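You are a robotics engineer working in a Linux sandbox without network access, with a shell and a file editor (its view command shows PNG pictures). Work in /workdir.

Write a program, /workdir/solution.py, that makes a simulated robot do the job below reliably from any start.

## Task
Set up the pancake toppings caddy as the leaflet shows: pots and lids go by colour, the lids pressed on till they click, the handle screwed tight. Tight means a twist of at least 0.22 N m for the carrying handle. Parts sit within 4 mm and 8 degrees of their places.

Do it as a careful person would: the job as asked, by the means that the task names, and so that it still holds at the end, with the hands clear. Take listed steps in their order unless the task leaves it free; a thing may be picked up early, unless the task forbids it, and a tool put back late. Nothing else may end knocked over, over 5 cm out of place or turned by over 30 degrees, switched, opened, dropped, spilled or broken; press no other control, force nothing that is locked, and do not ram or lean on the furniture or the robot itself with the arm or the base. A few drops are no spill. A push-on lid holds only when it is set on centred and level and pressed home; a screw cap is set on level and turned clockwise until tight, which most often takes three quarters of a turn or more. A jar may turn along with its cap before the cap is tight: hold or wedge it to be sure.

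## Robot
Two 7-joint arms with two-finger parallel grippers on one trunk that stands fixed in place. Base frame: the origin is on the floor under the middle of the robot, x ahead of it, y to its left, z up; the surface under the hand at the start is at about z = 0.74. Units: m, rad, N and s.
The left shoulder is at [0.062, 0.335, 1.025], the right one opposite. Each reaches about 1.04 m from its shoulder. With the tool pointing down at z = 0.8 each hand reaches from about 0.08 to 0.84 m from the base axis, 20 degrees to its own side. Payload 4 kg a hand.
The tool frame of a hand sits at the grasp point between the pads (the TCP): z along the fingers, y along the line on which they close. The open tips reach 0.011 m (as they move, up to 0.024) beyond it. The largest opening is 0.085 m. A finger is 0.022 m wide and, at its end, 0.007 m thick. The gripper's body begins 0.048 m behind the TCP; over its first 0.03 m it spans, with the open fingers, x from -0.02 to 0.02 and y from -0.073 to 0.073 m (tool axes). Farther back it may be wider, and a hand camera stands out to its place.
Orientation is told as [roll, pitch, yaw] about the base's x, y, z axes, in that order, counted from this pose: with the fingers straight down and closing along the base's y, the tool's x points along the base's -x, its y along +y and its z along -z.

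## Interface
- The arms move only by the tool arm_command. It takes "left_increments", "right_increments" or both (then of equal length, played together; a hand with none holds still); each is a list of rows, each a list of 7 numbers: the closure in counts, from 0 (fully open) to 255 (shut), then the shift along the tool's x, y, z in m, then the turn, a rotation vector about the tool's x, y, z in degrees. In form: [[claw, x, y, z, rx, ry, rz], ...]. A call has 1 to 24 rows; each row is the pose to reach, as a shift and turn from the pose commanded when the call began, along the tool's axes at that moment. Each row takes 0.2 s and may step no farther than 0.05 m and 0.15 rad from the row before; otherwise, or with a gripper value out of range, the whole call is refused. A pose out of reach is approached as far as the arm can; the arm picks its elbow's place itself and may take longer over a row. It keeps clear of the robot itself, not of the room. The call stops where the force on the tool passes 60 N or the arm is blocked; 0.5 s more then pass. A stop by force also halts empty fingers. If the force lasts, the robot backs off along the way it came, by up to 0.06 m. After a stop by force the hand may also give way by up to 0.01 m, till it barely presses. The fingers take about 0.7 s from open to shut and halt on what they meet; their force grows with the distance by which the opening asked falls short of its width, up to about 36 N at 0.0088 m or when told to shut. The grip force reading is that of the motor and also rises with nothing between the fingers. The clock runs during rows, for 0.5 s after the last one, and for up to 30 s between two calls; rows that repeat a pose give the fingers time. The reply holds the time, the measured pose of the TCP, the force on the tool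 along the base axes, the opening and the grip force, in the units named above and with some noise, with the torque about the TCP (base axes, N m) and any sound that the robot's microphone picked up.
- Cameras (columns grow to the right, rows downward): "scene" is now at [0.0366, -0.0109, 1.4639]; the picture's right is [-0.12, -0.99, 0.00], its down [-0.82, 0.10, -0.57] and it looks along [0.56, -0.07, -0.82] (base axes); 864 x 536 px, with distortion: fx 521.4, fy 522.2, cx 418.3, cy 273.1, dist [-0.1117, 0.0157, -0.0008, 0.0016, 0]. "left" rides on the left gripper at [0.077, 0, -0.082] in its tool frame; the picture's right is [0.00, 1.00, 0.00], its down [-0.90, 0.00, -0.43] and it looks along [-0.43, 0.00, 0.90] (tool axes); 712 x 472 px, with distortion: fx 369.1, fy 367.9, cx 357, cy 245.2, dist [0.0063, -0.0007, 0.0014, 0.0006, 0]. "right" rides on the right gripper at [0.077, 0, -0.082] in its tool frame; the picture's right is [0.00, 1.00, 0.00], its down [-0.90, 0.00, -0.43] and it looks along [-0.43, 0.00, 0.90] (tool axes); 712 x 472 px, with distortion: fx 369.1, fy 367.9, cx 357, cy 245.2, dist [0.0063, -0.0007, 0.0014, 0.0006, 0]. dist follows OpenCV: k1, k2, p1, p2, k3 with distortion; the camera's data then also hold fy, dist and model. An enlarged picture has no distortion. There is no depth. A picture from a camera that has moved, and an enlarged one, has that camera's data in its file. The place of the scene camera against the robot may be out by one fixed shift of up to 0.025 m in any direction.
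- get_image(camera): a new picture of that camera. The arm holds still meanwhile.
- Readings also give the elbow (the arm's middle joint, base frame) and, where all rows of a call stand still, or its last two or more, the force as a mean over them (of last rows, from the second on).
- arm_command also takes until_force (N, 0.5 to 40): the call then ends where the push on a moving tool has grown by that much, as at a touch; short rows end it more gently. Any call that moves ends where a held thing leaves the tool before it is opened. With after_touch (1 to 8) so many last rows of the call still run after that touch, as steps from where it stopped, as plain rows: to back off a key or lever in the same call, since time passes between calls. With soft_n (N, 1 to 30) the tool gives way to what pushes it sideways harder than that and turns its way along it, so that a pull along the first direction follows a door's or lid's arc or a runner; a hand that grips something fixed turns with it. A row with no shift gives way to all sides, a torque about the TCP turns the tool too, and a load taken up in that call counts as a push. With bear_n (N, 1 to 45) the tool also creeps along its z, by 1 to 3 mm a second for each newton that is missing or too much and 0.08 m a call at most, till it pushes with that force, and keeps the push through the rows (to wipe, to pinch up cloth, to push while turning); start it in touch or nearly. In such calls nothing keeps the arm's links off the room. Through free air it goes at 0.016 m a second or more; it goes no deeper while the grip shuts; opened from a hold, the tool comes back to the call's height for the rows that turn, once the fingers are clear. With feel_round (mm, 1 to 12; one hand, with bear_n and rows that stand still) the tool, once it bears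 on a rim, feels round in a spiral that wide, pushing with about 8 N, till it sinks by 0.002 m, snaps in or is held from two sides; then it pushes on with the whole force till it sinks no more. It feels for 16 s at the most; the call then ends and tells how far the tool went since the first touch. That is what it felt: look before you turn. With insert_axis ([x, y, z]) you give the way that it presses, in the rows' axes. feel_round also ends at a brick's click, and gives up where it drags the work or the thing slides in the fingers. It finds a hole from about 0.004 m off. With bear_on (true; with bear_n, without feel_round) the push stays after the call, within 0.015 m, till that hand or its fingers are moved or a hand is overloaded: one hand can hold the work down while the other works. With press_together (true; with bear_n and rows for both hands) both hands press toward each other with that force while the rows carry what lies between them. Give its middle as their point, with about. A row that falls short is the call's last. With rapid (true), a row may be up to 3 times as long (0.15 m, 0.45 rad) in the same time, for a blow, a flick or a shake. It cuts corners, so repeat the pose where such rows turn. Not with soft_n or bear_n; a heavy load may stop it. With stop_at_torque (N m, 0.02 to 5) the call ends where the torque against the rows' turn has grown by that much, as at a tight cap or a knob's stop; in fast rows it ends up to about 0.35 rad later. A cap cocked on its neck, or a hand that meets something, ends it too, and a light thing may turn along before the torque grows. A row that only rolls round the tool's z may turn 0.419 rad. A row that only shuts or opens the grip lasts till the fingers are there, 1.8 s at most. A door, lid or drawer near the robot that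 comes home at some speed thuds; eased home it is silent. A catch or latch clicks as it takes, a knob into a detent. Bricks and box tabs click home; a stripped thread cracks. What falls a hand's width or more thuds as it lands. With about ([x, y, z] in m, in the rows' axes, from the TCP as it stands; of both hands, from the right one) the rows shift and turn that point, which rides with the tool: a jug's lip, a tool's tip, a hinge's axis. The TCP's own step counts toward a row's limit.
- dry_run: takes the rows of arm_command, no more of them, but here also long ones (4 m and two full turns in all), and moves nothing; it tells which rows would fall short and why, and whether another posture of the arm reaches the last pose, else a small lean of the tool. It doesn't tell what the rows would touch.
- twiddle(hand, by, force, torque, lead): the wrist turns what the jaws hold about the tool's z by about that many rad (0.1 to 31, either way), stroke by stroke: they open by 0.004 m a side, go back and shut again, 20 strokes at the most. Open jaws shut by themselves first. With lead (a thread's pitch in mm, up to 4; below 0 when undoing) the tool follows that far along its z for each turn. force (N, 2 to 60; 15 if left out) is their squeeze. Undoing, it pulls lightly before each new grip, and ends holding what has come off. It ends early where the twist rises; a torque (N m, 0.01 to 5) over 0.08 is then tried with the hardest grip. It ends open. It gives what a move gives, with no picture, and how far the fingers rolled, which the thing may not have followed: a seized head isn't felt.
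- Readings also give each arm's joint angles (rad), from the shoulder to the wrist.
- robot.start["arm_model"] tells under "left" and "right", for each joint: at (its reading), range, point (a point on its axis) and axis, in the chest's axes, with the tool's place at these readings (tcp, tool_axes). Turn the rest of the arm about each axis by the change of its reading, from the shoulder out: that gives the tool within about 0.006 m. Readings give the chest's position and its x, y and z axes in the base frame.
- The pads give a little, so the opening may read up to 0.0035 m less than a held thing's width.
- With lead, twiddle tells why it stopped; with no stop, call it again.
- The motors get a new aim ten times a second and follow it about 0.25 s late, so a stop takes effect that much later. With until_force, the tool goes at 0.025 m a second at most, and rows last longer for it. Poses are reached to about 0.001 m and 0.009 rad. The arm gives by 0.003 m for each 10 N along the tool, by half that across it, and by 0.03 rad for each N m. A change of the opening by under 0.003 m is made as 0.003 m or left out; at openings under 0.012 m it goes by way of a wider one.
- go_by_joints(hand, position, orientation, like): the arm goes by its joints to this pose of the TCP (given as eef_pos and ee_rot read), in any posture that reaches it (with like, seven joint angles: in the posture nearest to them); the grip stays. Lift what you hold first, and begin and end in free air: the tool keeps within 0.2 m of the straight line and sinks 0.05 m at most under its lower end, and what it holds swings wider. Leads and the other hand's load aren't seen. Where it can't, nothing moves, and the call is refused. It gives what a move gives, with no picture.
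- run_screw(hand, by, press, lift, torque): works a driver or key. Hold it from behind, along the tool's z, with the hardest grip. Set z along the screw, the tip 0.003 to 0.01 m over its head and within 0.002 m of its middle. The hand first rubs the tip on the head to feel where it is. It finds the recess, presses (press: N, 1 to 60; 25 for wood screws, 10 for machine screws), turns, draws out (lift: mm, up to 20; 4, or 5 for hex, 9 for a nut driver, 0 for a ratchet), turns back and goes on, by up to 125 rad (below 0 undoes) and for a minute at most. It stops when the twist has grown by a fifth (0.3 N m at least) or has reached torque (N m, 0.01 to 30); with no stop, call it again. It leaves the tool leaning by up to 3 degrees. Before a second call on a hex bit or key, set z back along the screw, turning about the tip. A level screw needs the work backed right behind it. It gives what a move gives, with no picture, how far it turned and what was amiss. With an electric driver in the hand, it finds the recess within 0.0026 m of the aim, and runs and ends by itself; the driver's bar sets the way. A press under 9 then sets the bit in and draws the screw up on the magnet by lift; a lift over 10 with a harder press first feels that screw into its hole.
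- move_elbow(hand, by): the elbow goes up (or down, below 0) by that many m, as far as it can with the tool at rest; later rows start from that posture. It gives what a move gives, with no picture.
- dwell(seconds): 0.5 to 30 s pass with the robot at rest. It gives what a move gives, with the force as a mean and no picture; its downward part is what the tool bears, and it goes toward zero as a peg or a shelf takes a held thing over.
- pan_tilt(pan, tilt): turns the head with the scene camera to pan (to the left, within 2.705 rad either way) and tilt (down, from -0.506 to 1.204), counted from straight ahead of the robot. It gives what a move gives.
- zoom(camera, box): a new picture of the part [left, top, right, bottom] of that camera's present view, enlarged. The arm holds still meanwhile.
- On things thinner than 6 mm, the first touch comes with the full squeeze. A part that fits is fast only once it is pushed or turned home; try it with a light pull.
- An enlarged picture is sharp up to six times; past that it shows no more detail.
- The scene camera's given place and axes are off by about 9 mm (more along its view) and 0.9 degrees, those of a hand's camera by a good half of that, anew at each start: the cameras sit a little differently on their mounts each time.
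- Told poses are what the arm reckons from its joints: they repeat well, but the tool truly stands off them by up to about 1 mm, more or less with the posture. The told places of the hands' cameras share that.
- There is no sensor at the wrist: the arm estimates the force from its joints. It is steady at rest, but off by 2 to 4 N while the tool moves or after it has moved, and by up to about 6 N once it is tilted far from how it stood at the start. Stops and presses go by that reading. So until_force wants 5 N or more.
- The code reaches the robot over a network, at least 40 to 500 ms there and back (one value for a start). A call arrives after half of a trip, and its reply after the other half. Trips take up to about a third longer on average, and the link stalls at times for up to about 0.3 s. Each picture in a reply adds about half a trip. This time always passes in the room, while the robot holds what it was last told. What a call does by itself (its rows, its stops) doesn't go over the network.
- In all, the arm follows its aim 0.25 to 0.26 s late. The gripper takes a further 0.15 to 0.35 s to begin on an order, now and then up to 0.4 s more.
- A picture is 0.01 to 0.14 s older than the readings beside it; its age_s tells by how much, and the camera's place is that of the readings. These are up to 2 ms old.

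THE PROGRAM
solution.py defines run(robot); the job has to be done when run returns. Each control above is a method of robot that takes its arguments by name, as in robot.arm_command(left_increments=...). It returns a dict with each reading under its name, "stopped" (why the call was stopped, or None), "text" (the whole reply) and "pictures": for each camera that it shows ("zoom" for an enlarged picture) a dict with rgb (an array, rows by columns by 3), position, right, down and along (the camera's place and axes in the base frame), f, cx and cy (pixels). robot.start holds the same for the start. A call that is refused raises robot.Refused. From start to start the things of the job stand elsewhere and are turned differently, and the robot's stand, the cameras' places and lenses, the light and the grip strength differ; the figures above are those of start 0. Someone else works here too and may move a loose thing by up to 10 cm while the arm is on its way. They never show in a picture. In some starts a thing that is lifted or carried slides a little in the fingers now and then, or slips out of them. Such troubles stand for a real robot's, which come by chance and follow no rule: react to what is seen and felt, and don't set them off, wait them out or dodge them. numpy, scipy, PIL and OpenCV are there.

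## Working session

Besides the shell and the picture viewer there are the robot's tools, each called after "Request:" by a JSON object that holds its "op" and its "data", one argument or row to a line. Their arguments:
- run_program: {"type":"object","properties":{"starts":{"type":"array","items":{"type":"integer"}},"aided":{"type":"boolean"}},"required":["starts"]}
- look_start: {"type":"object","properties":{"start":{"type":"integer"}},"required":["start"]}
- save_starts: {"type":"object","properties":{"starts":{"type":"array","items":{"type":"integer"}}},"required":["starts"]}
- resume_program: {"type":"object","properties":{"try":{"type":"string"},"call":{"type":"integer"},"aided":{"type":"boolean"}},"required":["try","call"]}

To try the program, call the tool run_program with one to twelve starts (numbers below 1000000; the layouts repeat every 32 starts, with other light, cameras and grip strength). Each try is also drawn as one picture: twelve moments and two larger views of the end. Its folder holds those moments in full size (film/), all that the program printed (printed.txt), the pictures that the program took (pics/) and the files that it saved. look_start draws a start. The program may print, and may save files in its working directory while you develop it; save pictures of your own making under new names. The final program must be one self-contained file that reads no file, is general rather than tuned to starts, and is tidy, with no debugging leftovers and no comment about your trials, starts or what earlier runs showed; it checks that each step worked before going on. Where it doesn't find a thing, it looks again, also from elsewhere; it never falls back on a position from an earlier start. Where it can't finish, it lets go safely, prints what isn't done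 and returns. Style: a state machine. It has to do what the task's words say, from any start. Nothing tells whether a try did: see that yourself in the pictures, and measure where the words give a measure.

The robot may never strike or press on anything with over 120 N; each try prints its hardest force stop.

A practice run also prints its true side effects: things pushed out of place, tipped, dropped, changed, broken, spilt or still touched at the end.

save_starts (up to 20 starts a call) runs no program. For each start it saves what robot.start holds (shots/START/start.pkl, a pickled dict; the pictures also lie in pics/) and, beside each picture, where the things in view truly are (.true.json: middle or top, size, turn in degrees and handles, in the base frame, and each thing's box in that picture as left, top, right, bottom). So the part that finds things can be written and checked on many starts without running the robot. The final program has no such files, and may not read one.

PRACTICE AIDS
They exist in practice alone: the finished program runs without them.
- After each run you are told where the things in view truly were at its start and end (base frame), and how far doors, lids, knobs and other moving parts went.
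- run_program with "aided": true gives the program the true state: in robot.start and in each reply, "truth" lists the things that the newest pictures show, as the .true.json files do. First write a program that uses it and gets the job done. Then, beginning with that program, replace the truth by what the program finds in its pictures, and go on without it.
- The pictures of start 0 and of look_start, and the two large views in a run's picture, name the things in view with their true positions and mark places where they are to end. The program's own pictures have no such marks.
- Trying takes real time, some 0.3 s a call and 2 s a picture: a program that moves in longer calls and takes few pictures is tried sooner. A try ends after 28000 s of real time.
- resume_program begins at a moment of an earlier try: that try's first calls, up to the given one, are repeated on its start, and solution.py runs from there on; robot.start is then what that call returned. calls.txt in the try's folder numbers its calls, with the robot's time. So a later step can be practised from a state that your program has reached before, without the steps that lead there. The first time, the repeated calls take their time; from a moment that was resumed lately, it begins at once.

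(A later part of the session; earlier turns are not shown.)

```bash
cd /workdir && ls -la . src dev runs && wc -l src/*.py
```

```text
.:
total 72
drwxr-xr-x  8 agent agent  4096 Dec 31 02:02 .
drwxr-xr-x 22 root  root   4096 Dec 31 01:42 ..
drwxr-xr-x  2 agent agent  4096 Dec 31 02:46 dev
drwxr-xr-x  2 agent agent  4096 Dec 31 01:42 pics
drwxr-xr-x 26 agent agent  4096 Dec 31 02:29 runs
drwxr-xr-x 18 agent agent  4096 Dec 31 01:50 shots
-rw-r--r--  1 agent agent 34181 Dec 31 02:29 solution.py
drwxr-xr-x  2 agent agent  4096 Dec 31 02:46 src
drwxr-xr-x  3 agent agent  4096 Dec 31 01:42 start0

dev:
total 112
drwxr-xr-x 2 agent agent 4096 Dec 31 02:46 .
drwxr-xr-x 8 agent agent 4096 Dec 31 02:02 ..
-rw-r--r-- 1 agent agent 2242 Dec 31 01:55 base.py
-rwxr-xr-x 1 agent agent  173 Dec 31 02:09 build.sh
-rw-r--r-- 1 agent agent 1335 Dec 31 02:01 colors.py
-rw-r--r-- 1 agent agent 5315 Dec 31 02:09 exp1.py
-rw-r--r-- 1 agent agent 5374 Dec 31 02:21 exp2.py
-rw-r--r-- 1 agent agent 5948 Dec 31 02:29 exp3.py
-rw-r--r-- 1 agent agent 5181 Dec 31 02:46 lib.py
-rw-r--r-- 1 agent agent  874 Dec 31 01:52 mont.py
-rw-r--r-- 1 agent agent  914 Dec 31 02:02 t1.py
-rw-r--r-- 1 agent agent 1803 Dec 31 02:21 t10.py
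-rw-r--r-- 1 agent agent  626 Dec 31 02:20 t11.py
-rw-r--r-- 1 agent agent 1309 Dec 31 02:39 t12.py
-rw-r--r-- 1 agent agent  388 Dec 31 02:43 t13.py
-rw-r--r-- 1 agent agent  904 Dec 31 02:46 t14.py
-rw-r--r-- 1 agent agent 1217 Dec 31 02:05 t2.py
-rw-r--r-- 1 agent agent  583 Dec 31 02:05 t3.py
-rw-r--r-- 1 agent agent 1977 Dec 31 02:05 t4.py
-rw-r--r-- 1 agent agent 1400 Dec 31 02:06 t5.py
-rw-r--r-- 1 agent agent 1966 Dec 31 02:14 t6.py
-rw-r--r-- 1 agent agent 1848 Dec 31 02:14 t7.py
-rw-r--r-- 1 agent agent 1754 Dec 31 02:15 t8.py
-rw-r--r-- 1 agent agent  746 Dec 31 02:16 t9.py

runs:
total 104
drwxr-xr-x 26 agent agent 4096 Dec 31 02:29 .
drwxr-xr-x  8 agent agent 4096 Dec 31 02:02 ..
drwxr-xr-x  3 agent agent 4096 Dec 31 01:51 002_start1
drwxr-xr-x  4 agent agent 4096 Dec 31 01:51 003_start0
drwxr-xr-x  4 agent agent 4096 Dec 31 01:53 004_start0
drwxr-xr-x  4 agent agent 4096 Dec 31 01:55 005_start1
drwxr-xr-x  4 agent agent 4096 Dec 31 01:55 005_start2
drwxr-xr-x  4 agent agent 4096 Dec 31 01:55 005_start3
drwxr-xr-x  4 agent agent 4096 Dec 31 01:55 005_start4
drwxr-xr-x  4 agent agent 4096 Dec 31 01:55 005_start5
drwxr-xr-x  4 agent agent 4096 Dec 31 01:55 005_start6
drwxr-xr-x  4 agent agent 4096 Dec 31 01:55 005_start7
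drwxr-xr-x  4 agent agent 4096 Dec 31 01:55 005_start8
drwxr-xr-x  4 agent agent 4096 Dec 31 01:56 006_start0
drwxr-xr-x  4 agent agent 4096 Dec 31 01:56 006_start10
drwxr-xr-x  4 agent agent 4096 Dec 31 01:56 006_start11
drwxr-xr-x  4 agent agent 4096 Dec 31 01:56 006_start12
drwxr-xr-x  4 agent agent 4096 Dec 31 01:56 006_start13
drwxr-xr-x  4 agent agent 4096 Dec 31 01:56 006_start14
drwxr-xr-x  4 agent agent 4096 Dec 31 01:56 006_start15
drwxr-xr-x  4 agent agent 4096 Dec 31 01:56 006_start9
drwxr-xr-x  4 agent agent 4096 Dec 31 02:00 007_start0
drwxr-xr-x  4 agent agent 4096 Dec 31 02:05 008_start2
drwxr-xr-x  4 agent agent 4096 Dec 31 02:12 009_start6
drwxr-xr-x  4 agent agent 4096 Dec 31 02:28 010_start6
drwxr-xr-x  4 agent agent 4096 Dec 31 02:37 011_start6

src:
total 72
drwxr-xr-x 2 agent agent  4096 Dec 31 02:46 .
drwxr-xr-x 8 agent agent  4096 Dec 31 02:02 ..
-rw-r--r-- 1 agent agent   471 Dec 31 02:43 00_head.py
-rw-r--r-- 1 agent agent  5215 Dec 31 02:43 10_geometry.py
-rw-r--r-- 1 agent agent  6316 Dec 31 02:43 20_models.py
-rw-r--r-- 1 agent agent 15285 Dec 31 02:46 30_vision.py
-rw-r--r-- 1 agent agent  7676 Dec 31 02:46 40_arm.py
-rw-r--r-- 1 agent agent 11111 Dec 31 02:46 50_things.py
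-rw-r--r-- 1 agent agent  6399 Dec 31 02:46 60_planning.py
   17 src/00_head.py
  151 src/10_geometry.py
  113 src/20_models.py
  302 src/30_vision.py
  180 src/40_arm.py
  228 src/50_things.py
  122 src/60_planning.py
 1113 total
```

```bash
cd /workdir && cat src/00_head.py src/10_geometry.py src/20_models.py
```

```text
"""Sets up the pancake toppings caddy in the leaflet's order.

Two ice packs go into the cooler, the deck goes on top and the handle is screwed onto the post;
then come the pots and their lids, by colour, and last the four spoons. `Job` is the state machine.
"""

import copy
import enum
import functools
import itertools
from collections import namedtuple

import cv2
import numpy as np
from scipy.spatial import ConvexHull
from scipy.spatial.transform import Rotation

# --------------------------------------------------------------------------------------
# Geometry: a pose is a 4 x 4 matrix in metres; bodies are convex.
# --------------------------------------------------------------------------------------

TABLE = 0.74
FINGERS_DOWN = np.diag([-1.0, 1.0, -1.0])


def pose(position=(0, 0, 0), rotation=None):
    result = np.eye(4)
    result[:3, 3] = position
    if rotation is not None:
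        result[:3, :3] = rotation
    return result


def shift(x=0.0, y=0.0, z=0.0):
    return pose((x, y, z))


def turn(axis, angle):
    i, j = {"x": (1, 2), "y": (2, 0), "z": (0, 1)}[axis]
    result = np.eye(4)
    result[[i, j, j, i], [i, j, i, j]] = np.cos(angle), np.cos(angle), np.sin(angle), -np.sin(angle)
    return result


def level(position, yaw=0.0):
    return pose(position) @ turn("z", yaw)


def from_step(step):
    return pose(step[:3], Rotation.from_rotvec(step[3:]).as_matrix())


def to_step(transform):
    return np.r_[transform[:3, 3], Rotation.from_matrix(transform[:3, :3]).as_rotvec()]


def inverse(transform):
    back = transform[:3, :3].T
    return pose(-back @ transform[:3, 3], back)


def moved(transform, points):
    return np.asarray(points, float) @ transform[:3, :3].T + transform[:3, 3]


def place_of(transform):
    return transform[:3, 3]


def tilt_of(transform):
    return np.arccos(np.clip(transform[2, 2], -1, 1))


def bearing(vector):
    return np.arctan2(vector[1], vector[0])


def wrapped(angle):
    return (angle + np.pi) % (2 * np.pi) - np.pi


def length(vector):
    return float(np.linalg.norm(vector))


def apart(first, second):
    return length(place_of(first) - place_of(second))


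def turns(degrees):
    """Turns about z, so many degrees apart."""
    return [turn("z", angle) for angle in np.radians(np.arange(0, 360, degrees))]


def disc(radius, z, x=0.0, y=0.0):
    angles = np.linspace(0, 2 * np.pi, 48, endpoint=False)
    return np.c_[x + radius * np.cos(angles), y + radius * np.sin(angles), np.full(len(angles), z)]


def lathe(profile, x=0.0, y=0.0):
    """A body of revolution from (radius, height) pairs."""
    return np.vstack([disc(radius, z, x, y) for radius, z in profile])


def block(low, high):
    return np.array(list(itertools.product(*zip(low, high))), float)


def rounded_block(half_x, half_y, height, radius):
    directions = np.array([(np.cos(a) * np.cos(b), np.sin(a) * np.cos(b), np.sin(b))
                           for a in np.radians(np.arange(7.5, 360, 15))
                           for b in np.radians(np.arange(-82.5, 90, 15))])
    core = np.array([half_x, half_y, height / 2]) - radius
    return np.sign(directions) * core + radius * directions + (0, 0, height / 2)


class Solid:
    """A convex body, for clearance and for lines of sight."""

    def __init__(self, points, planes=None):
        if planes is None:
            hull = ConvexHull(points)
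            points, planes = points[hull.vertices], np.unique(hull.equations.round(4), axis=0)
        self.points, self.planes = points, planes
        self.low, self.high = points.min(0), points.max(0)

    def at(self, where):
        return Solid(moved(where, self.points), self.planes @ inverse(where))

    def distance(self, points, horizon):
        """How near the points come, if that is less than the horizon."""
        reach = max(horizon, 0)
        near = points[np.all((points > self.low - reach) & (points < self.high + reach), axis=1)]
        return (near @ self.planes[:, :3].T + self.planes[:, 3]).max(1).min(initial=horizon)

    def hides(self, eye, points, margin=0.002):
        """Which points lie behind the body, grown by the margin, as seen from the eye."""
        rays = points - eye
        spans = np.linalg.norm(rays, axis=1)
        beside = np.linalg.norm(np.cross(rays, (self.low + self.high) / 2 - eye), axis=1) / spans
        hidden = beside < length(self.high - self.low) / 2 + margin
        slopes = rays[hidden] @ self.planes[:, :3].T + 1e-12
        crossings = (margin - self.planes @ np.r_[eye, 1]) / slopes
        enter, leave = np.where(slopes < 0, crossings, 0).max(1), np.where(slopes > 0, crossings, 9).min(1)
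        hidden[hidden] = enter < np.minimum(leave, 1 - 3 * margin / spans[hidden])
        return hidden

    def skin(self, spacing):
        """Points spread over the surface."""
        clouds = [self.points]
        for a, b, c in self.points[ConvexHull(self.points).simplices]:
            count = int(max(length(a - b), length(b - c), length(c - a)) / spacing * 1.5) + 1
            i, j = np.tril_indices(count + 1)
            clouds.append(a + np.outer(count - i, b - a) / count + np.outer(j, c - a) / count)
        cloud = np.vstack(clouds)
        return cloud[np.unique(np.round(cloud / spacing), axis=0, return_index=True)[1]]


def clearance(points, solids, horizon):
    """How near the points come to the solids or the table, up to the horizon."""
    low, high = points.min(0) - horizon, points.max(0) + horizon
    least = min(horizon, 3 * (points[:, 2].min() - TABLE))
    for solid in solids:
        if (solid.high > low).all() and (solid.low < high).all():
            least = solid.distance(points, least)
    return least


# --------------------------------------------------------------------------------------
# Models. Each has its origin in the middle of its foot, with z up.
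# --------------------------------------------------------------------------------------

# A convex body whose outline shows in `colour`; it `hides` the outlines that fall within it.
Outline = namedtuple("Outline", "points colour hides", defaults=(True,))


class Model:
    """`alike` lists the turns that leave the thing as it is; `bodies` are its solids, if not its outlines."""

    def __init__(self, outlines, alike=(np.eye(4),), bodies=None):
        self.outlines, self.alike = outlines, alike
        self.colour = outlines[0].colour
        self.round = len(alike) > 2
        self.solids = [Solid(body) for body in bodies or [outline.points for outline in outlines]]
        self.points = np.vstack([solid.points for solid in self.solids])
        self.middle = (self.points.min(0) + self.points.max(0)) / 2
        self.radius = np.linalg.norm(self.points - self.middle, axis=1).max()

    def skin(self):
        return np.vstack([solid.skin(0.008) for solid in self.solids])

    def at(self, where):
        return [solid.at(where) for solid in self.solids]


CORNERS = {"red": (1, -1), "green": (-1, -1), "yellow": (1, 1), "blue": (-1, 1)}
HOLES = {colour: (0.050 * x, 0.039 * y) for colour, (x, y) in CORNERS.items()}
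SOCKETS = {colour: (0.095 * x, 0.039 * y) for colour, (x, y) in CORNERS.items()}
RACK_HOLES = [shift(x, 0, 0.008) for x in (0.075, 0.025, -0.025, -0.075)]

COOLER = Model(
    [Outline(rounded_block(0.115, 0.086, 0.052, 0.005), "marble")], turns(180),
    [block((x, -0.086, 0), (x + 0.010, 0.086, 0.052)) for x in (-0.115, 0.105)]
    + [block((-0.115, y, 0), (0.115, y + 0.010, 0.052)) for y in (-0.086, 0.076)]
    + [block((-0.115, -0.086, 0), (0.115, 0.086, 0.010)),
       lathe([(0.011, 0), (0.011, 0.044)]), lathe([(0.004, 0.044), (0.004, 0.086)])])
ICE_PACK = Model([Outline(rounded_block(0.027, 0.065, 0.017, 0.003), "ice")], turns(180),
                 [block((-0.027, -0.065, 0), (0.027, 0.065, 0.017))])
DECK_PLATE = block((-0.115, -0.086, 0.005), (0.115, 0.086, 0.013))
DECK_STUBS = [lathe([(0.014, 0.013), (0.014, 0.029)])] + [
    lathe([(0.0105, 0.013), (0.0105, 0.025)], x, y) for x, y in SOCKETS.values()]
DECK = Model(
    [Outline(DECK_PLATE, "wood", False)]
    + [Outline(disc(0.0325, 0.013, x, y), colour, False) for colour, (x, y) in HOLES.items()]
    + [Outline(stub, None) for stub in DECK_STUBS],
    bodies=[DECK_PLATE, block((-0.104, -0.075, 0), (0.104, 0.075, 0.005))] + DECK_STUBS)
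HANDLE = Model([Outline(lathe(profile), "black") for profile in (
    [(0.008, 0.041), (0.018, 0.047), (0.018, 0.061), (0.0172, 0.0632), (0.015, 0.064)],
    [(0.008, 0.024), (0.008, 0.041)],
    [(0.011, 0), (0.011, 0.016), (0.008, 0.024)])], turns(15))
POTS = {colour: Model([Outline(disc(0.0259, 0.0515), colour, False)], turns(15), [lathe([(0.026, 0), (0.026, 0.052)])])
        for colour in CORNERS}
LIDS = {colour: Model([Outline(lathe([(0.0287, 0), (0.0287, 0.010)]), colour),
                       Outline(lathe([(0.0095, 0.010), (0.0090, 0.024)]), colour)], turns(15))
        for colour in CORNERS}
SPOON = Model([Outline(lathe([(0.0055, 0), (0.0055, 0.080)]), "black"),
               Outline(lathe([(0.003, 0.080), (0.012, 0.097), (0.012, 0.113), (0.005, 0.123)]) * (1, 0.35, 1), None)])
RACK = Model([Outline(block((-0.097, -0.024, 0), (0.100, 0.024, 0.030)), "wood"),
              Outline(block((0.100, -0.024, 0), (0.150, 0.024, 0.008)), "wood"),
              Outline(lathe([(0.0035, 0.008), (0.0035, 0.020)], 0.128), None)])


def on_leaflet(points):
    """From (rightward, upward) on the leaflet's leaning board to its model's frame."""
    across, upward = np.array(points, float).T[:2]
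    return np.c_[upward * np.sin(0.52), -across, upward * np.cos(0.52)]


LEAFLET_BOARD = on_leaflet(block((-0.212, 0), (0.212, 0.305)))
LEAFLET = Model(
    [Outline(on_leaflet(block((0.054, 0.013), (0.146, 0.082))), "wood", False),
     Outline(on_leaflet([(0.032, 0.250), (0.088, 0.233), (0.070, 0.201), (0.010, 0.223)]), "wood", False),
     Outline(on_leaflet([(-0.068, 0.248), (-0.048, 0.243), (-0.067, 0.217), (-0.083, 0.222)]), "ice", False)]
    + [Outline(on_leaflet(disc(0.013, 0, 0.100 + 0.020 * x, 0.0475 + 0.0155 * y)), colour, False)
       for colour, (x, y) in CORNERS.items()],
    bodies=[np.vstack([LEAFLET_BOARD, LEAFLET_BOARD * (1.3, 1, 0)])])

FULL_OPENING = 0.085
FINGER_HALF_WIDTH = 0.011
HAND_CAMERA = np.array([0.077, 0.0, -0.082])
WRIST = np.array([0.0, 0.0, -0.309])

Hand = namedtuple("Hand", "fingers skin")


def finger_reach(opening):
    """How far the finger tips stand beyond the tool point; they swing on a link."""
    return np.sqrt(0.0575 ** 2 - (opening / 2 - 0.0055) ** 2) - 0.033


@functools.cache
def hand_model(opening_mm):
    """The gripper and the wrist in the tool frame: a model of the fingers, and points over the whole surface."""
    half, tip = opening_mm / 2000, finger_reach(opening_mm / 1000)
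    linkage = [(0.0135, half, tip - 0.038), (0.0135, half + 0.014, tip - 0.036), (0.0135, half + 0.032, tip - 0.044),
               (0.0135, 0.064 + 0.2 * half, -0.062 - 0.65 * half), (0.0195, 0.006, -0.085),
               (0.0195, half + 0.002, tip - 0.058)]
    finger = [Outline(block((-FINGER_HALF_WIDTH, half, tip - 0.038), (FINGER_HALF_WIDTH, half + 0.0075, tip)), "black"),
              Outline(block((-0.009, half + 0.0075, tip - 0.038), (0.009, half + 0.0135, tip - 0.006)), None),
              Outline(np.array([(side * x, y, z) for x, y, z in linkage for side in (-1, 1)]), None)]
    fingers = Model(finger + [outline._replace(points=outline.points * (1, -1, 1)) for outline in finger])
    rest = [block((-0.016, -0.022, -0.095), (0.016, 0.022, -0.047)),
            lathe([(0.038, -0.092), (0.040, -0.160), (0.047, -0.200), (0.047, -0.360)]),
            block((-0.056, -0.022, -0.123), (-0.030, 0.022, -0.078)),
            block((0.060, -0.016, -0.120), (0.098, 0.016, -0.079)),
            block((0.035, -0.047, -0.182), (0.079, 0.047, -0.124))]
    skin = [solid.skin(0.006) for solid in fingers.solids] + [Solid(body).skin(0.012) for body in rest]
    return Hand(fingers, np.vstack(skin))
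```

```bash
cd /workdir && cat src/30_vision.py src/40_arm.py
```

```text
# --------------------------------------------------------------------------------------
# Vision: outlines of the models are matched to colour edges in the pictures.
# --------------------------------------------------------------------------------------

# Colours as multiples of the table's colour, and the least saturation at which they count.
COLOURS = {
    "red": ((0.95, 0.27, 0.23), 0.35), "green": ((0.32, 0.66, 0.29), 0.30),
    "yellow": ((1.20, 0.93, 0.16), 0.66), "blue": ((0.25, 0.48, 0.97), 0.35),
    "ice": ((0.44, 0.97, 1.27), 0.35), "wood": ((1.05, 0.77, 0.48), 0.28),
}
HUE_TOLERANCE = {"red": 0.40, "green": 0.40, "yellow": 0.25, "blue": 0.25, "ice": 0.22, "wood": 0.22}

WORK_AREA = np.array([(0.26, -0.66), (0.98, 0.62)])

Trace = namedtuple("Trace", "points normals pixels found")


def ramp(value, low, high):
    return np.clip((value - low) / (high - low), 0, 1)


def tint(rgb, colour):
    """Each pixel's saturation toward the colour, and how well its hue agrees (0 to 1)."""
    wanted = np.float32(COLOURS[colour][0]) - np.mean(COLOURS[colour][0], dtype=np.float32)
    brightness = rgb.mean(-1)
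    chroma = rgb - brightness[..., None]
    along = chroma @ wanted / length(wanted)
    hue_error = np.arccos(np.clip(along / (np.linalg.norm(chroma, axis=-1) + 1e-6), -1, 1))
    return along / (brightness + 0.02), ramp(hue_error / HUE_TOLERANCE[colour], 1.3, 0.7)


def blueness(rgb):
    return (rgb[..., 2] - rgb[..., 0]) / (rgb[..., 2] + rgb[..., 0] + 0.05)


def likeness(rgb, colour):
    """How much each pixel looks like the colour, from 0 to 1."""
    if colour == "black":
        return ramp(rgb.max(-1), 0.50, 0.34)
    if colour == "marble":
        grey = np.ptp(cv2.blur(rgb, (3, 3)), axis=-1) < 0.14 * rgb.mean(-1)
        return np.where(grey, ramp(cv2.GaussianBlur(blueness(rgb) * grey, (0, 0), 1.5), -0.02, 0.04), 0.3)
    saturation, hue = tint(rgb, colour)
    return hue * ramp(saturation / COLOURS[colour][1], 0.8, 1.2)


class Camera:
    """What is learnt about one camera: the error of its mount and its colour cast."""

    def __init__(self, first_picture):
        self.mount_error = np.eye(4)
        pixels = first_picture["rgb"].reshape(-1, 3).astype(np.float32)
        self.white = np.median(pixels[pixels.sum(1) > np.median(pixels.sum(1))], axis=0)


class View:
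    """One picture, with the solids that stand in the way of the view."""

    def __init__(self, picture, camera, screens=()):
        self.camera = camera
        axes = np.c_[picture["right"], picture["down"], picture["along"]]
        self.told = pose(picture["position"], Rotation.from_matrix(axes).as_matrix())
        self.focal = np.array([picture["f"], picture.get("fy", picture["f"])])
        self.centre = np.array([picture["cx"], picture["cy"]])
        self.distortion = np.array(picture.get("dist", np.zeros(5)), float)
        self.rgb = picture["rgb"].astype(np.float32) / camera.white
        self.size = np.array(self.rgb.shape[1::-1])
        self.screens = list(screens)

    @property
    def frame(self):
        return self.told @ self.camera.mount_error

    def behind(self, solids):
        """The same picture with more solids in the way."""
        view = copy.copy(self)
        view.screens = self.screens + solids
        return view

    def scale(self, where):
        """Pixels to the metre at a pose."""
        return self.focal[0] / max(apart(self.frame, where), 0.03)

    def project(self, points):
        local = moved(inverse(self.frame), points)
        depth = np.maximum(local[..., 2], 0.005)
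        x, y = local[..., 0] / depth, local[..., 1] / depth
        k1, k2, p1, p2, k3 = self.distortion
        r2 = np.minimum(x * x + y * y, 2.0)
        radial = 1 + r2 * (k1 + r2 * (k2 + r2 * k3))
        near = x * x + y * y < 2.0
        return np.stack([x * radial + near * (2 * p1 * x * y + p2 * (r2 + 2 * x * x)),
                         y * radial + near * (p1 * (r2 + 2 * y * y) + 2 * p2 * x * y)],
                        -1) * self.focal + self.centre

    def on_plane(self, pixels, z):
        """Where the rays through the pixels meet the level plane at height z."""
        matrix = np.array([[self.focal[0], 0, self.centre[0]], [0, self.focal[1], self.centre[1]], [0, 0, 1]])
        flat = cv2.undistortPoints(np.array(pixels, float).reshape(-1, 1, 2), matrix, self.distortion)[:, 0]
        rays = np.c_[flat, np.ones(len(flat))] @ self.frame[:3, :3].T
        eye = place_of(self.frame)
        return eye + rays * ((z - eye[2]) / np.minimum(rays[:, 2:], -1e-3))

    def sample(self, pixels):
        pixels = np.clip(pixels, -9, 2000).astype(np.float32)
        return cv2.remap(self.rgb, pixels[..., 0], pixels[..., 1], cv2.INTER_LINEAR)

    def shows(self, pixels, margin=2):
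        return np.all((pixels > margin) & (pixels < self.size - 1 - margin), axis=-1)

    def sees(self, points, screens):
        eye = place_of(self.frame)
        return ~np.any([np.zeros(len(points), bool)] + [screen.hides(eye, points) for screen in screens], axis=0)

    def hull(self, points):
        """The convex outline of a body: its corners in the picture and their indices."""
        pixels = self.project(points)
        order = cv2.convexHull(pixels.astype(np.float32), returnPoints=False)[:, 0]
        return pixels[order], order


def outward_normals(corners):
    sides = np.roll(corners, -1, 0) - corners
    lengths = np.linalg.norm(sides, axis=1) + 1e-9
    return np.c_[sides[:, 1], -sides[:, 0]] / lengths[:, None], lengths


def covered(corners, pixels, margin):
    normals, _ = outward_normals(corners)
    return (pixels @ normals.T - np.sum(corners * normals, 1)).max(1) < margin


def visible_edges(view, outlines, where, screens):
    """Evenly spaced points on each outline: (colour, model points, pixels, outward normals)."""
    hulls = [view.hull(moved(where, outline.points)) for outline in outlines]
    edges = []
    for index, (outline, (corners, order)) in enumerate(zip(outlines, hulls)):
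        if outline.colour is None or len(order) < 3:
            continue
        normals, lengths = outward_normals(corners)
        ends = np.cumsum(lengths)
        along = (np.arange(count := int(np.clip(ends[-1] / 4, 24, 200))) + 0.5) * ends[-1] / count
        side = np.searchsorted(ends, along)
        share = (1 - (ends[side] - along) / lengths[side])[:, None]
        points = outline.points[order[side]] * (1 - share) + outline.points[np.roll(order, -1)[side]] * share
        pixels = view.project(moved(where, points))
        keep = view.shows(pixels, 4)
        for other, (other_corners, _) in enumerate(hulls):
            if other != index and outlines[other].hides:
                keep &= ~covered(other_corners, pixels, 1.0)
        if keep.any():
            edges.append((outline.colour, points[keep], pixels[keep], normals[side][keep]))
    if not edges:
        return []
    in_sight = view.sees(moved(where, np.vstack([edge[1] for edge in edges])), screens)
    shares = np.split(in_sight, np.cumsum([len(edge[1]) for edge in edges]))
    return [(colour, *(column[keep] for column in columns))
            for (colour, *columns), keep in zip(edges, shares) if keep.any()]


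def edge_merit(rgb, colour):
    """Along profiles sampled every half pixel: edge strength, and how much it looks like the body's edge."""
    inside, outside = np.s_[:, 2:-10], np.s_[:, 10:-2]
    change = rgb[:, 2:] - rgb[:, :-2]
    if colour == "marble":
        summed = np.cumsum(blueness(rgb), axis=1)
        merit = ramp((2 * summed[:, 6:-6] - summed[:, :-12] - summed[:, 12:]) / 6, 0, 0.02)
    elif colour == "black":
        brightness = rgb.mean(-1)
        merit = ramp(brightness[inside], 0.60, 0.40) * ramp(brightness[outside] / (brightness[inside] + 0.02), 1.2, 2.0)
    else:
        change -= change.mean(-1, keepdims=True)
        saturation, hue = tint(rgb, colour)
        merit = hue[inside] * ramp((saturation[inside] - saturation[outside]) / COLOURS[colour][1], 0.1, 0.6)
    return np.linalg.norm(change, axis=-1), merit


def trace(view, outlines, where, reach):
    """Searches across the model's outlines, `reach` metres each way, for the real edges."""
    span = int(np.clip(reach * view.scale(where), 2, 40)) + 3
    offsets = np.arange(-2 * span, 2 * span + 1) / 2
    parts = [(np.zeros((0, 3)), np.zeros((0, 2)), np.zeros((0, 2)), np.zeros(0, bool))]
    for colour, points, pixels, normals in visible_edges(view, outlines, where, view.screens):
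        across = pixels[:, None] + offsets[:, None] * normals[:, None]
        tangents = normals[:, None, ::-1] * (1, -1)
        sideways = range(-7, 8) if colour == "marble" else range(-1, 2)
        strength, merit = edge_merit(np.mean([view.sample(across + k * tangents) for k in sideways], axis=0), colour)
        before, here, after = strength[:, 4:-6], strength[:, 5:-5], strength[:, 6:-4]
        merit = merit * ((here >= before) & (here > after)) * here / (here + 0.04) * view.shows(across[:, 6:-6], 4)
        best = np.arange(len(points)), np.argmax(merit * (1 - 0.5 * (offsets[6:-6] / span) ** 2), axis=1)
        bend = np.minimum(before[best] - 2 * here[best] + after[best], -1e-6)
        offset = offsets[6:-6][best[1]] + 0.25 * (before[best] - after[best]) / bend
        parts.append((points, normals, pixels + offset[:, None] * normals, merit[best] > 0.12))
    return Trace(*(np.concatenate(column) for column in zip(*parts)))


def misses(view, edges, where):
    """By how many pixels the traced edges lie outside the model's outline."""
    return np.sum((edges.pixels - view.project(moved(where, edges.points))) * edges.normals, 1)


class Fit:
    """A model's pose under adjustment; `freedom` is how far it may be out along and about the pivot's axes."""

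    def __init__(self, model, where, freedom, pivot=None):
        self.frame = self.guess = pose(moved(where, model.middle)) if pivot is None else pivot
        self.offset = inverse(self.frame) @ where
        self.outlines = [outline._replace(points=moved(self.offset, outline.points)) for outline in model.outlines]
        self.freedom = np.maximum(freedom, 1e-6)
        self.traces = []
        self.matched = self.in_sight = 0

    @property
    def where(self):
        return self.frame @ self.offset

    @property
    def support(self):
        """The share of the outline in sight that lies on real edges."""
        return self.matched / max(self.in_sight, 12)

    def refine(self, views, reach):
        """Moves the model onto the edges, searching less far in each round."""
        for reach in np.geomspace(reach, 0.001, 1 + int(np.log2(reach / 0.0007))):
            self.traces = [(view, trace(view, self.outlines, self.frame, reach)) for view in views]
            adjust([self], reach)
        matches = [edges.found & (np.abs(misses(view, edges, self.frame)) < max(1.2, 0.0007 * view.scale(self.frame)))
                   for view, edges in self.traces]
        self.matched = sum(int(match.sum()) for match in matches)
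        self.in_sight = sum(len(match) for match in matches)
        return self


def adjust(fits, reach, camera=None, camera_freedom=np.ones(6)):
    """Robust least squares over the fits' traced edges, for their poses and optionally a camera's mount."""
    spread = np.concatenate([fit.freedom for fit in fits] + [camera_freedom])
    first_mount = camera.mount_error if camera else None
    widths = np.geomspace(reach, 0.0004, 8) if camera else reach * np.array([1.0, 0.5, 0.3, 0.3])
    for width in widths:
        strayed = [to_step(inverse(fit.guess) @ fit.frame) for fit in fits]
        strayed.append(to_step(inverse(first_mount) @ camera.mount_error) if camera else np.zeros(6))
        matrix, pull = np.diag(spread ** -2.0), -np.concatenate(strayed) / spread ** 2
        for i, fit in enumerate(fits):
            for view, edges in fit.traces:
                to_camera = inverse(view.frame) @ fit.frame
                local = moved(to_camera, edges.points)
                slope = edges.normals * view.focal / local[:, 2:]
                slope = np.c_[slope, -np.sum(slope * local[:, :2], 1) / local[:, 2]]
                own = slope @ to_camera[:3, :3]
                jacobian = np.zeros((len(local), len(spread)))
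                jacobian[:, 6 * i:6 * i + 6] = np.c_[own, np.cross(edges.points, own)]
                if view.camera is camera:
                    jacobian[:, -6:] = -np.c_[slope, np.cross(local, slope)]
                error = misses(view, edges, fit.frame)
                weight = 0.3 * edges.found / (1 + (error / max(width * view.scale(fit.frame), 0.8)) ** 2) ** 2
                matrix += jacobian.T @ (jacobian * weight[:, None])
                pull += jacobian.T @ (error * weight)
        steps = np.linalg.solve(matrix, pull).reshape(-1, 6)
        for fit, step in zip(fits, steps):
            fit.frame = fit.frame @ from_step(step)
        if camera:
            camera.mount_error = camera.mount_error @ from_step(steps[-1])


def search(view, outlines, stances, around, radius, count):
    """Slides each stance over the table; returns the best (score, pose) pairs for colour inside and none outside."""
    cell, rim = 0.003, 80
    half = int(radius / cell) + rim
    grid = np.moveaxis(np.mgrid[-half:half + 1, -half:half + 1], 0, -1) * cell + around[:2]
    open_view = np.ones(view.rgb.shape[:2], np.float32)
    for screen in view.screens:
        cv2.fillConvexPoly(open_view, view.hull(screen.points)[0].astype(np.int32), 0)
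    colour_map = functools.cache(lambda colour: likeness(view.rgb, colour).astype(np.float32) * open_view)

    @functools.cache
    def layer(colour, height):
        pixels = view.project(np.dstack([grid, np.full(grid.shape[:2], height)])).astype(np.float32)
        return cv2.blur(cv2.remap(colour_map(colour), pixels[..., 0], pixels[..., 1], cv2.INTER_LINEAR), (3, 3))

    middle = view.on_plane([view.size / 2], TABLE)[0] * (1, 1, 0)
    inner = 2 * (half - rim) + 1
    scores = np.zeros((len(stances), inner, inner), np.float32)
    for score, stance in zip(scores, stances):
        where = pose(middle) @ stance
        edges = visible_edges(view, outlines, where, [])
        for colour, points, pixels, normals in edges:
            some = slice(None, None, len(points) // 24 + 1)
            heights = moved(where, points[some])[:, 2].round(2)
            for offset, sign in zip((-0.016, 0.012) if colour == "marble" else (-0.003, 0.007), (1, -1)):
                probes = view.on_plane(pixels[some] + normals[some] * offset * view.scale(where), heights[:, None])
                cells = np.clip(np.round((probes - middle)[:, :2] / cell).astype(int) + rim, 0, 2 * rim)
                for (i, j), height in zip(cells, heights):
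                    score += layer(colour, height)[i:i + inner, j:j + inner] * np.float32(sign / len(heights) / len(edges))
    places = grid[rim:-rim, rim:-rim]
    best, results = scores.max(0) * np.all((places > WORK_AREA[0]) & (places < WORK_AREA[1]), axis=-1), []
    for _ in range(count):
        i, j = np.unravel_index(best.argmax(), best.shape)
        results.append((best[i, j], shift(*places[i, j]) @ stances[scores[:, i, j].argmax()]))
        cv2.circle(best, (int(j), int(i)), 9, -1.0, -1)
    return results


# --------------------------------------------------------------------------------------
# The arms.
# --------------------------------------------------------------------------------------

UPPER_ARM, FOREARM = 0.421, 0.314
STRETCH_RANGE = (0.28, 0.718)
BEND_RANGE = (0.25, 1.95)
TWIST_LIMIT = 2.8
ROWS_PER_CALL = 24
TOUCH_FORCE = 7


class Trouble(Exception):
    """A step did not work out; the message says how."""


def tool_pose(position, yaw, pitch=0.0):
    """Fingers down, then leaned; at yaw 0 the camera is on the robot's side and pitch < 0 points away."""
    return level(position, yaw) @ turn("y", pitch) @ pose(rotation=FINGERS_DOWN)


def aimed(point, yaw, pitch, distance):
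    """The tool pose from which the hand's camera sees the point just over the finger tips."""
    tool = tool_pose(point, yaw, pitch)
    return tool @ pose(-HAND_CAMERA - distance * np.array([-0.35, 0, 0.937]))


def lean_of(tool):
    return np.pi - tilt_of(tool)


def yaw_and_lean(tool):
    """Splits a tool's orientation into a turn about the vertical and a lean (rotation vector) after it."""
    rotation = Rotation.from_matrix(tool[:3, :3] @ FINGERS_DOWN)
    _, _, z, w = rotation.as_quat()
    yaw = 2 * np.arctan2(z, w)
    return yaw, (Rotation.from_euler("z", -yaw) * rotation).as_rotvec()


def between(start, end, step, angle_step):
    """The poses of a straight move in even steps, without its start."""
    change = to_step(inverse(start) @ end)
    count = int(max(length(change[:3]) / step, length(change[3:]) / angle_step) + 0.999) or 1
    return [start @ from_step(change * i / count) for i in range(1, count + 1)]


class Link:
    """Passes calls to the robot and keeps the newest readings."""

    def __init__(self, robot):
        self.robot = robot
        self.readings = dict(robot.start)

    def call(self, control, **arguments):
        try:
            reply = getattr(self.robot, control)(**arguments)
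        except self.robot.Refused as refusal:
            raise Trouble(f"{control} was refused: {refusal}") from refusal
        self.readings.update(reply)
        return reply


class Arm:
    def __init__(self, link, name):
        self.link, self.name = link, name
        self.side = 1 if name == "left" else -1
        self.camera = Camera(link.robot.start["pictures"][name])
        self.shoulder = np.add(link.readings["chest position"], link.robot.start["arm_model"][name]["point"][1])
        self.home = tool_pose((0.34, 0.52 * self.side, 1.08), np.pi / 2 * self.side)
        self.opening = FULL_OPENING
        self.heard = ""

    def reading(self, what):
        return np.array(self.link.readings[f"{self.name}_{what}"])

    @property
    def tool(self):
        turned = Rotation.from_euler("xyz", self.reading("ee_rot")).as_matrix()
        return pose(self.reading("eef_pos"), turned @ FINGERS_DOWN)

    @property
    def gap(self):
        return float(self.reading("finger_gap"))

    @property
    def hand(self):
        return hand_model(round(self.gap * 1000))

    def grips(self, width):
        """Whether the fingers are shut on something of about that width."""
        return abs(self.gap - width) < 0.0045 and self.reading("grip_force") > 8

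    def posture(self, tool):
        """With the elbow up: the distance from shoulder to wrist, the wrist's bend and the last joint's twist."""
        reach = moved(tool, WRIST) - self.shoulder
        stretch = length(reach)
        cosine = (FOREARM ** 2 + stretch ** 2 - UPPER_ARM ** 2) / (2 * FOREARM * stretch)
        slope = np.arcsin(reach[2] / stretch) - np.arccos(np.clip(cosine, -1, 1))
        heading = bearing(reach)
        x, y, z = (np.cos(slope) * np.cos(heading), np.cos(slope) * np.sin(heading), np.sin(slope)) @ tool[:3, :3]
        return stretch, np.arccos(np.clip(z, -1, 1)), self.side * np.arctan2(-y, x)

    def strain(self, tool):
        """How awkward the pose is; infinite if it is out of reach."""
        stretch, bend, twist = self.posture(tool)
        if not (STRETCH_RANGE[0] < stretch < STRETCH_RANGE[1] and BEND_RANGE[0] < bend < BEND_RANGE[1]
                and abs(twist) < TWIST_LIMIT and lean_of(tool) < 1.1):
            return np.inf
        return (3 * lean_of(tool) + max(-tool[2, 0], 0) + 0.05 * abs(twist) + ramp(abs(twist), 2.2, TWIST_LIMIT)
                + 0.7 * ramp(stretch, 0.68, STRETCH_RANGE[1]) + 0.7 * ramp(stretch, 0.38, STRETCH_RANGE[0]))

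    def in_reach(self, tool):
        """The pose, shifted level toward or away from the shoulder as far as the arm's length demands."""
        reach = moved(tool, WRIST) - self.shoulder
        stretch = np.clip(length(reach), STRETCH_RANGE[0] - 0.01, STRETCH_RANGE[1] + 0.006)
        flat = np.sqrt(max(stretch ** 2 - reach[2] ** 2, 0))
        return shift(*reach[:2] * (flat / length(reach[:2]) - 1)) @ tool

    def command(self, poses, **options):
        """One call, with a row for each pose; returns why it was stopped, or None."""
        claw = float(np.clip(round(255 * (1 - self.opening / FULL_OPENING)), 0, 255))
        back = inverse(self.tool)
        steps = [to_step(back @ target) for target in poses]
        rows = [[claw, *step[:3].tolist(), *np.degrees(step[3:]).tolist()] for step in steps]
        reply = self.link.call("arm_command", **{f"{self.name}_increments": rows}, **options)
        self.heard += reply["text"].partition("heard:")[2]
        return reply["stopped"]

    def follow(self, path, step=0.045, angle_step=0.14, **options):
        """Goes through the poses; returns why it was stopped, or None."""
        path = list(path)
        while path:
            poses, last = [], self.tool
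            while path and len(poses) < ROWS_PER_CALL:
                steps = between(last, path[0], step, angle_step)
                if len(poses) + len(steps) <= ROWS_PER_CALL:
                    last = path.pop(0)
                poses += steps[:ROWS_PER_CALL - len(poses)]
            stopped = self.command(poses, **options)
            if stopped:
                return stopped
            miss = to_step(inverse(self.tool) @ poses[-1])
            if length(miss[:3]) > 0.015 or length(miss[3:]) > 0.1:
                return "the arm fell short"
        return None

    def move(self, path, **options):
        stopped = self.follow(path, **options)
        if stopped:
            raise Trouble(f"{self.name} arm: {stopped}")

    def feel(self, *path):
        """Goes slowly through the poses; returns whether a touch stopped it."""
        stopped = self.follow(path, step=0.005, until_force=TOUCH_FORCE)
        if stopped and "as much as was asked" not in stopped:
            raise Trouble(f"{self.name} arm: {stopped}")
        return bool(stopped)

    def settle(self, target, tolerance=0.0003):
        """Trims the pose by the readings."""
        for _ in range(4):
            error = to_step(inverse(self.tool) @ target)
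            if length(error[:3]) < tolerance and length(error[3:]) < 15 * tolerance:
                return
            self.move([target], step=0.01, angle_step=0.05)

    def set_opening(self, opening):
        self.opening = opening
        self.command([self.tool] * 2)

    def unfold(self):
        """Goes home by the joints, so that the arm works elbow up whatever posture it was in."""
        self.link.call("go_by_joints", hand=self.name, position=place_of(self.home).tolist(),
                       orientation=[0, 0, self.side * np.pi / 2], like=[-0.6, 0.1, 0, 1.65, 0, 1.4, 2.15])

    def look(self):
        picture = self.link.call("get_image", camera=self.name)["pictures"][self.name]
        return View(picture, self.camera, self.hand.fingers.at(self.tool))
```

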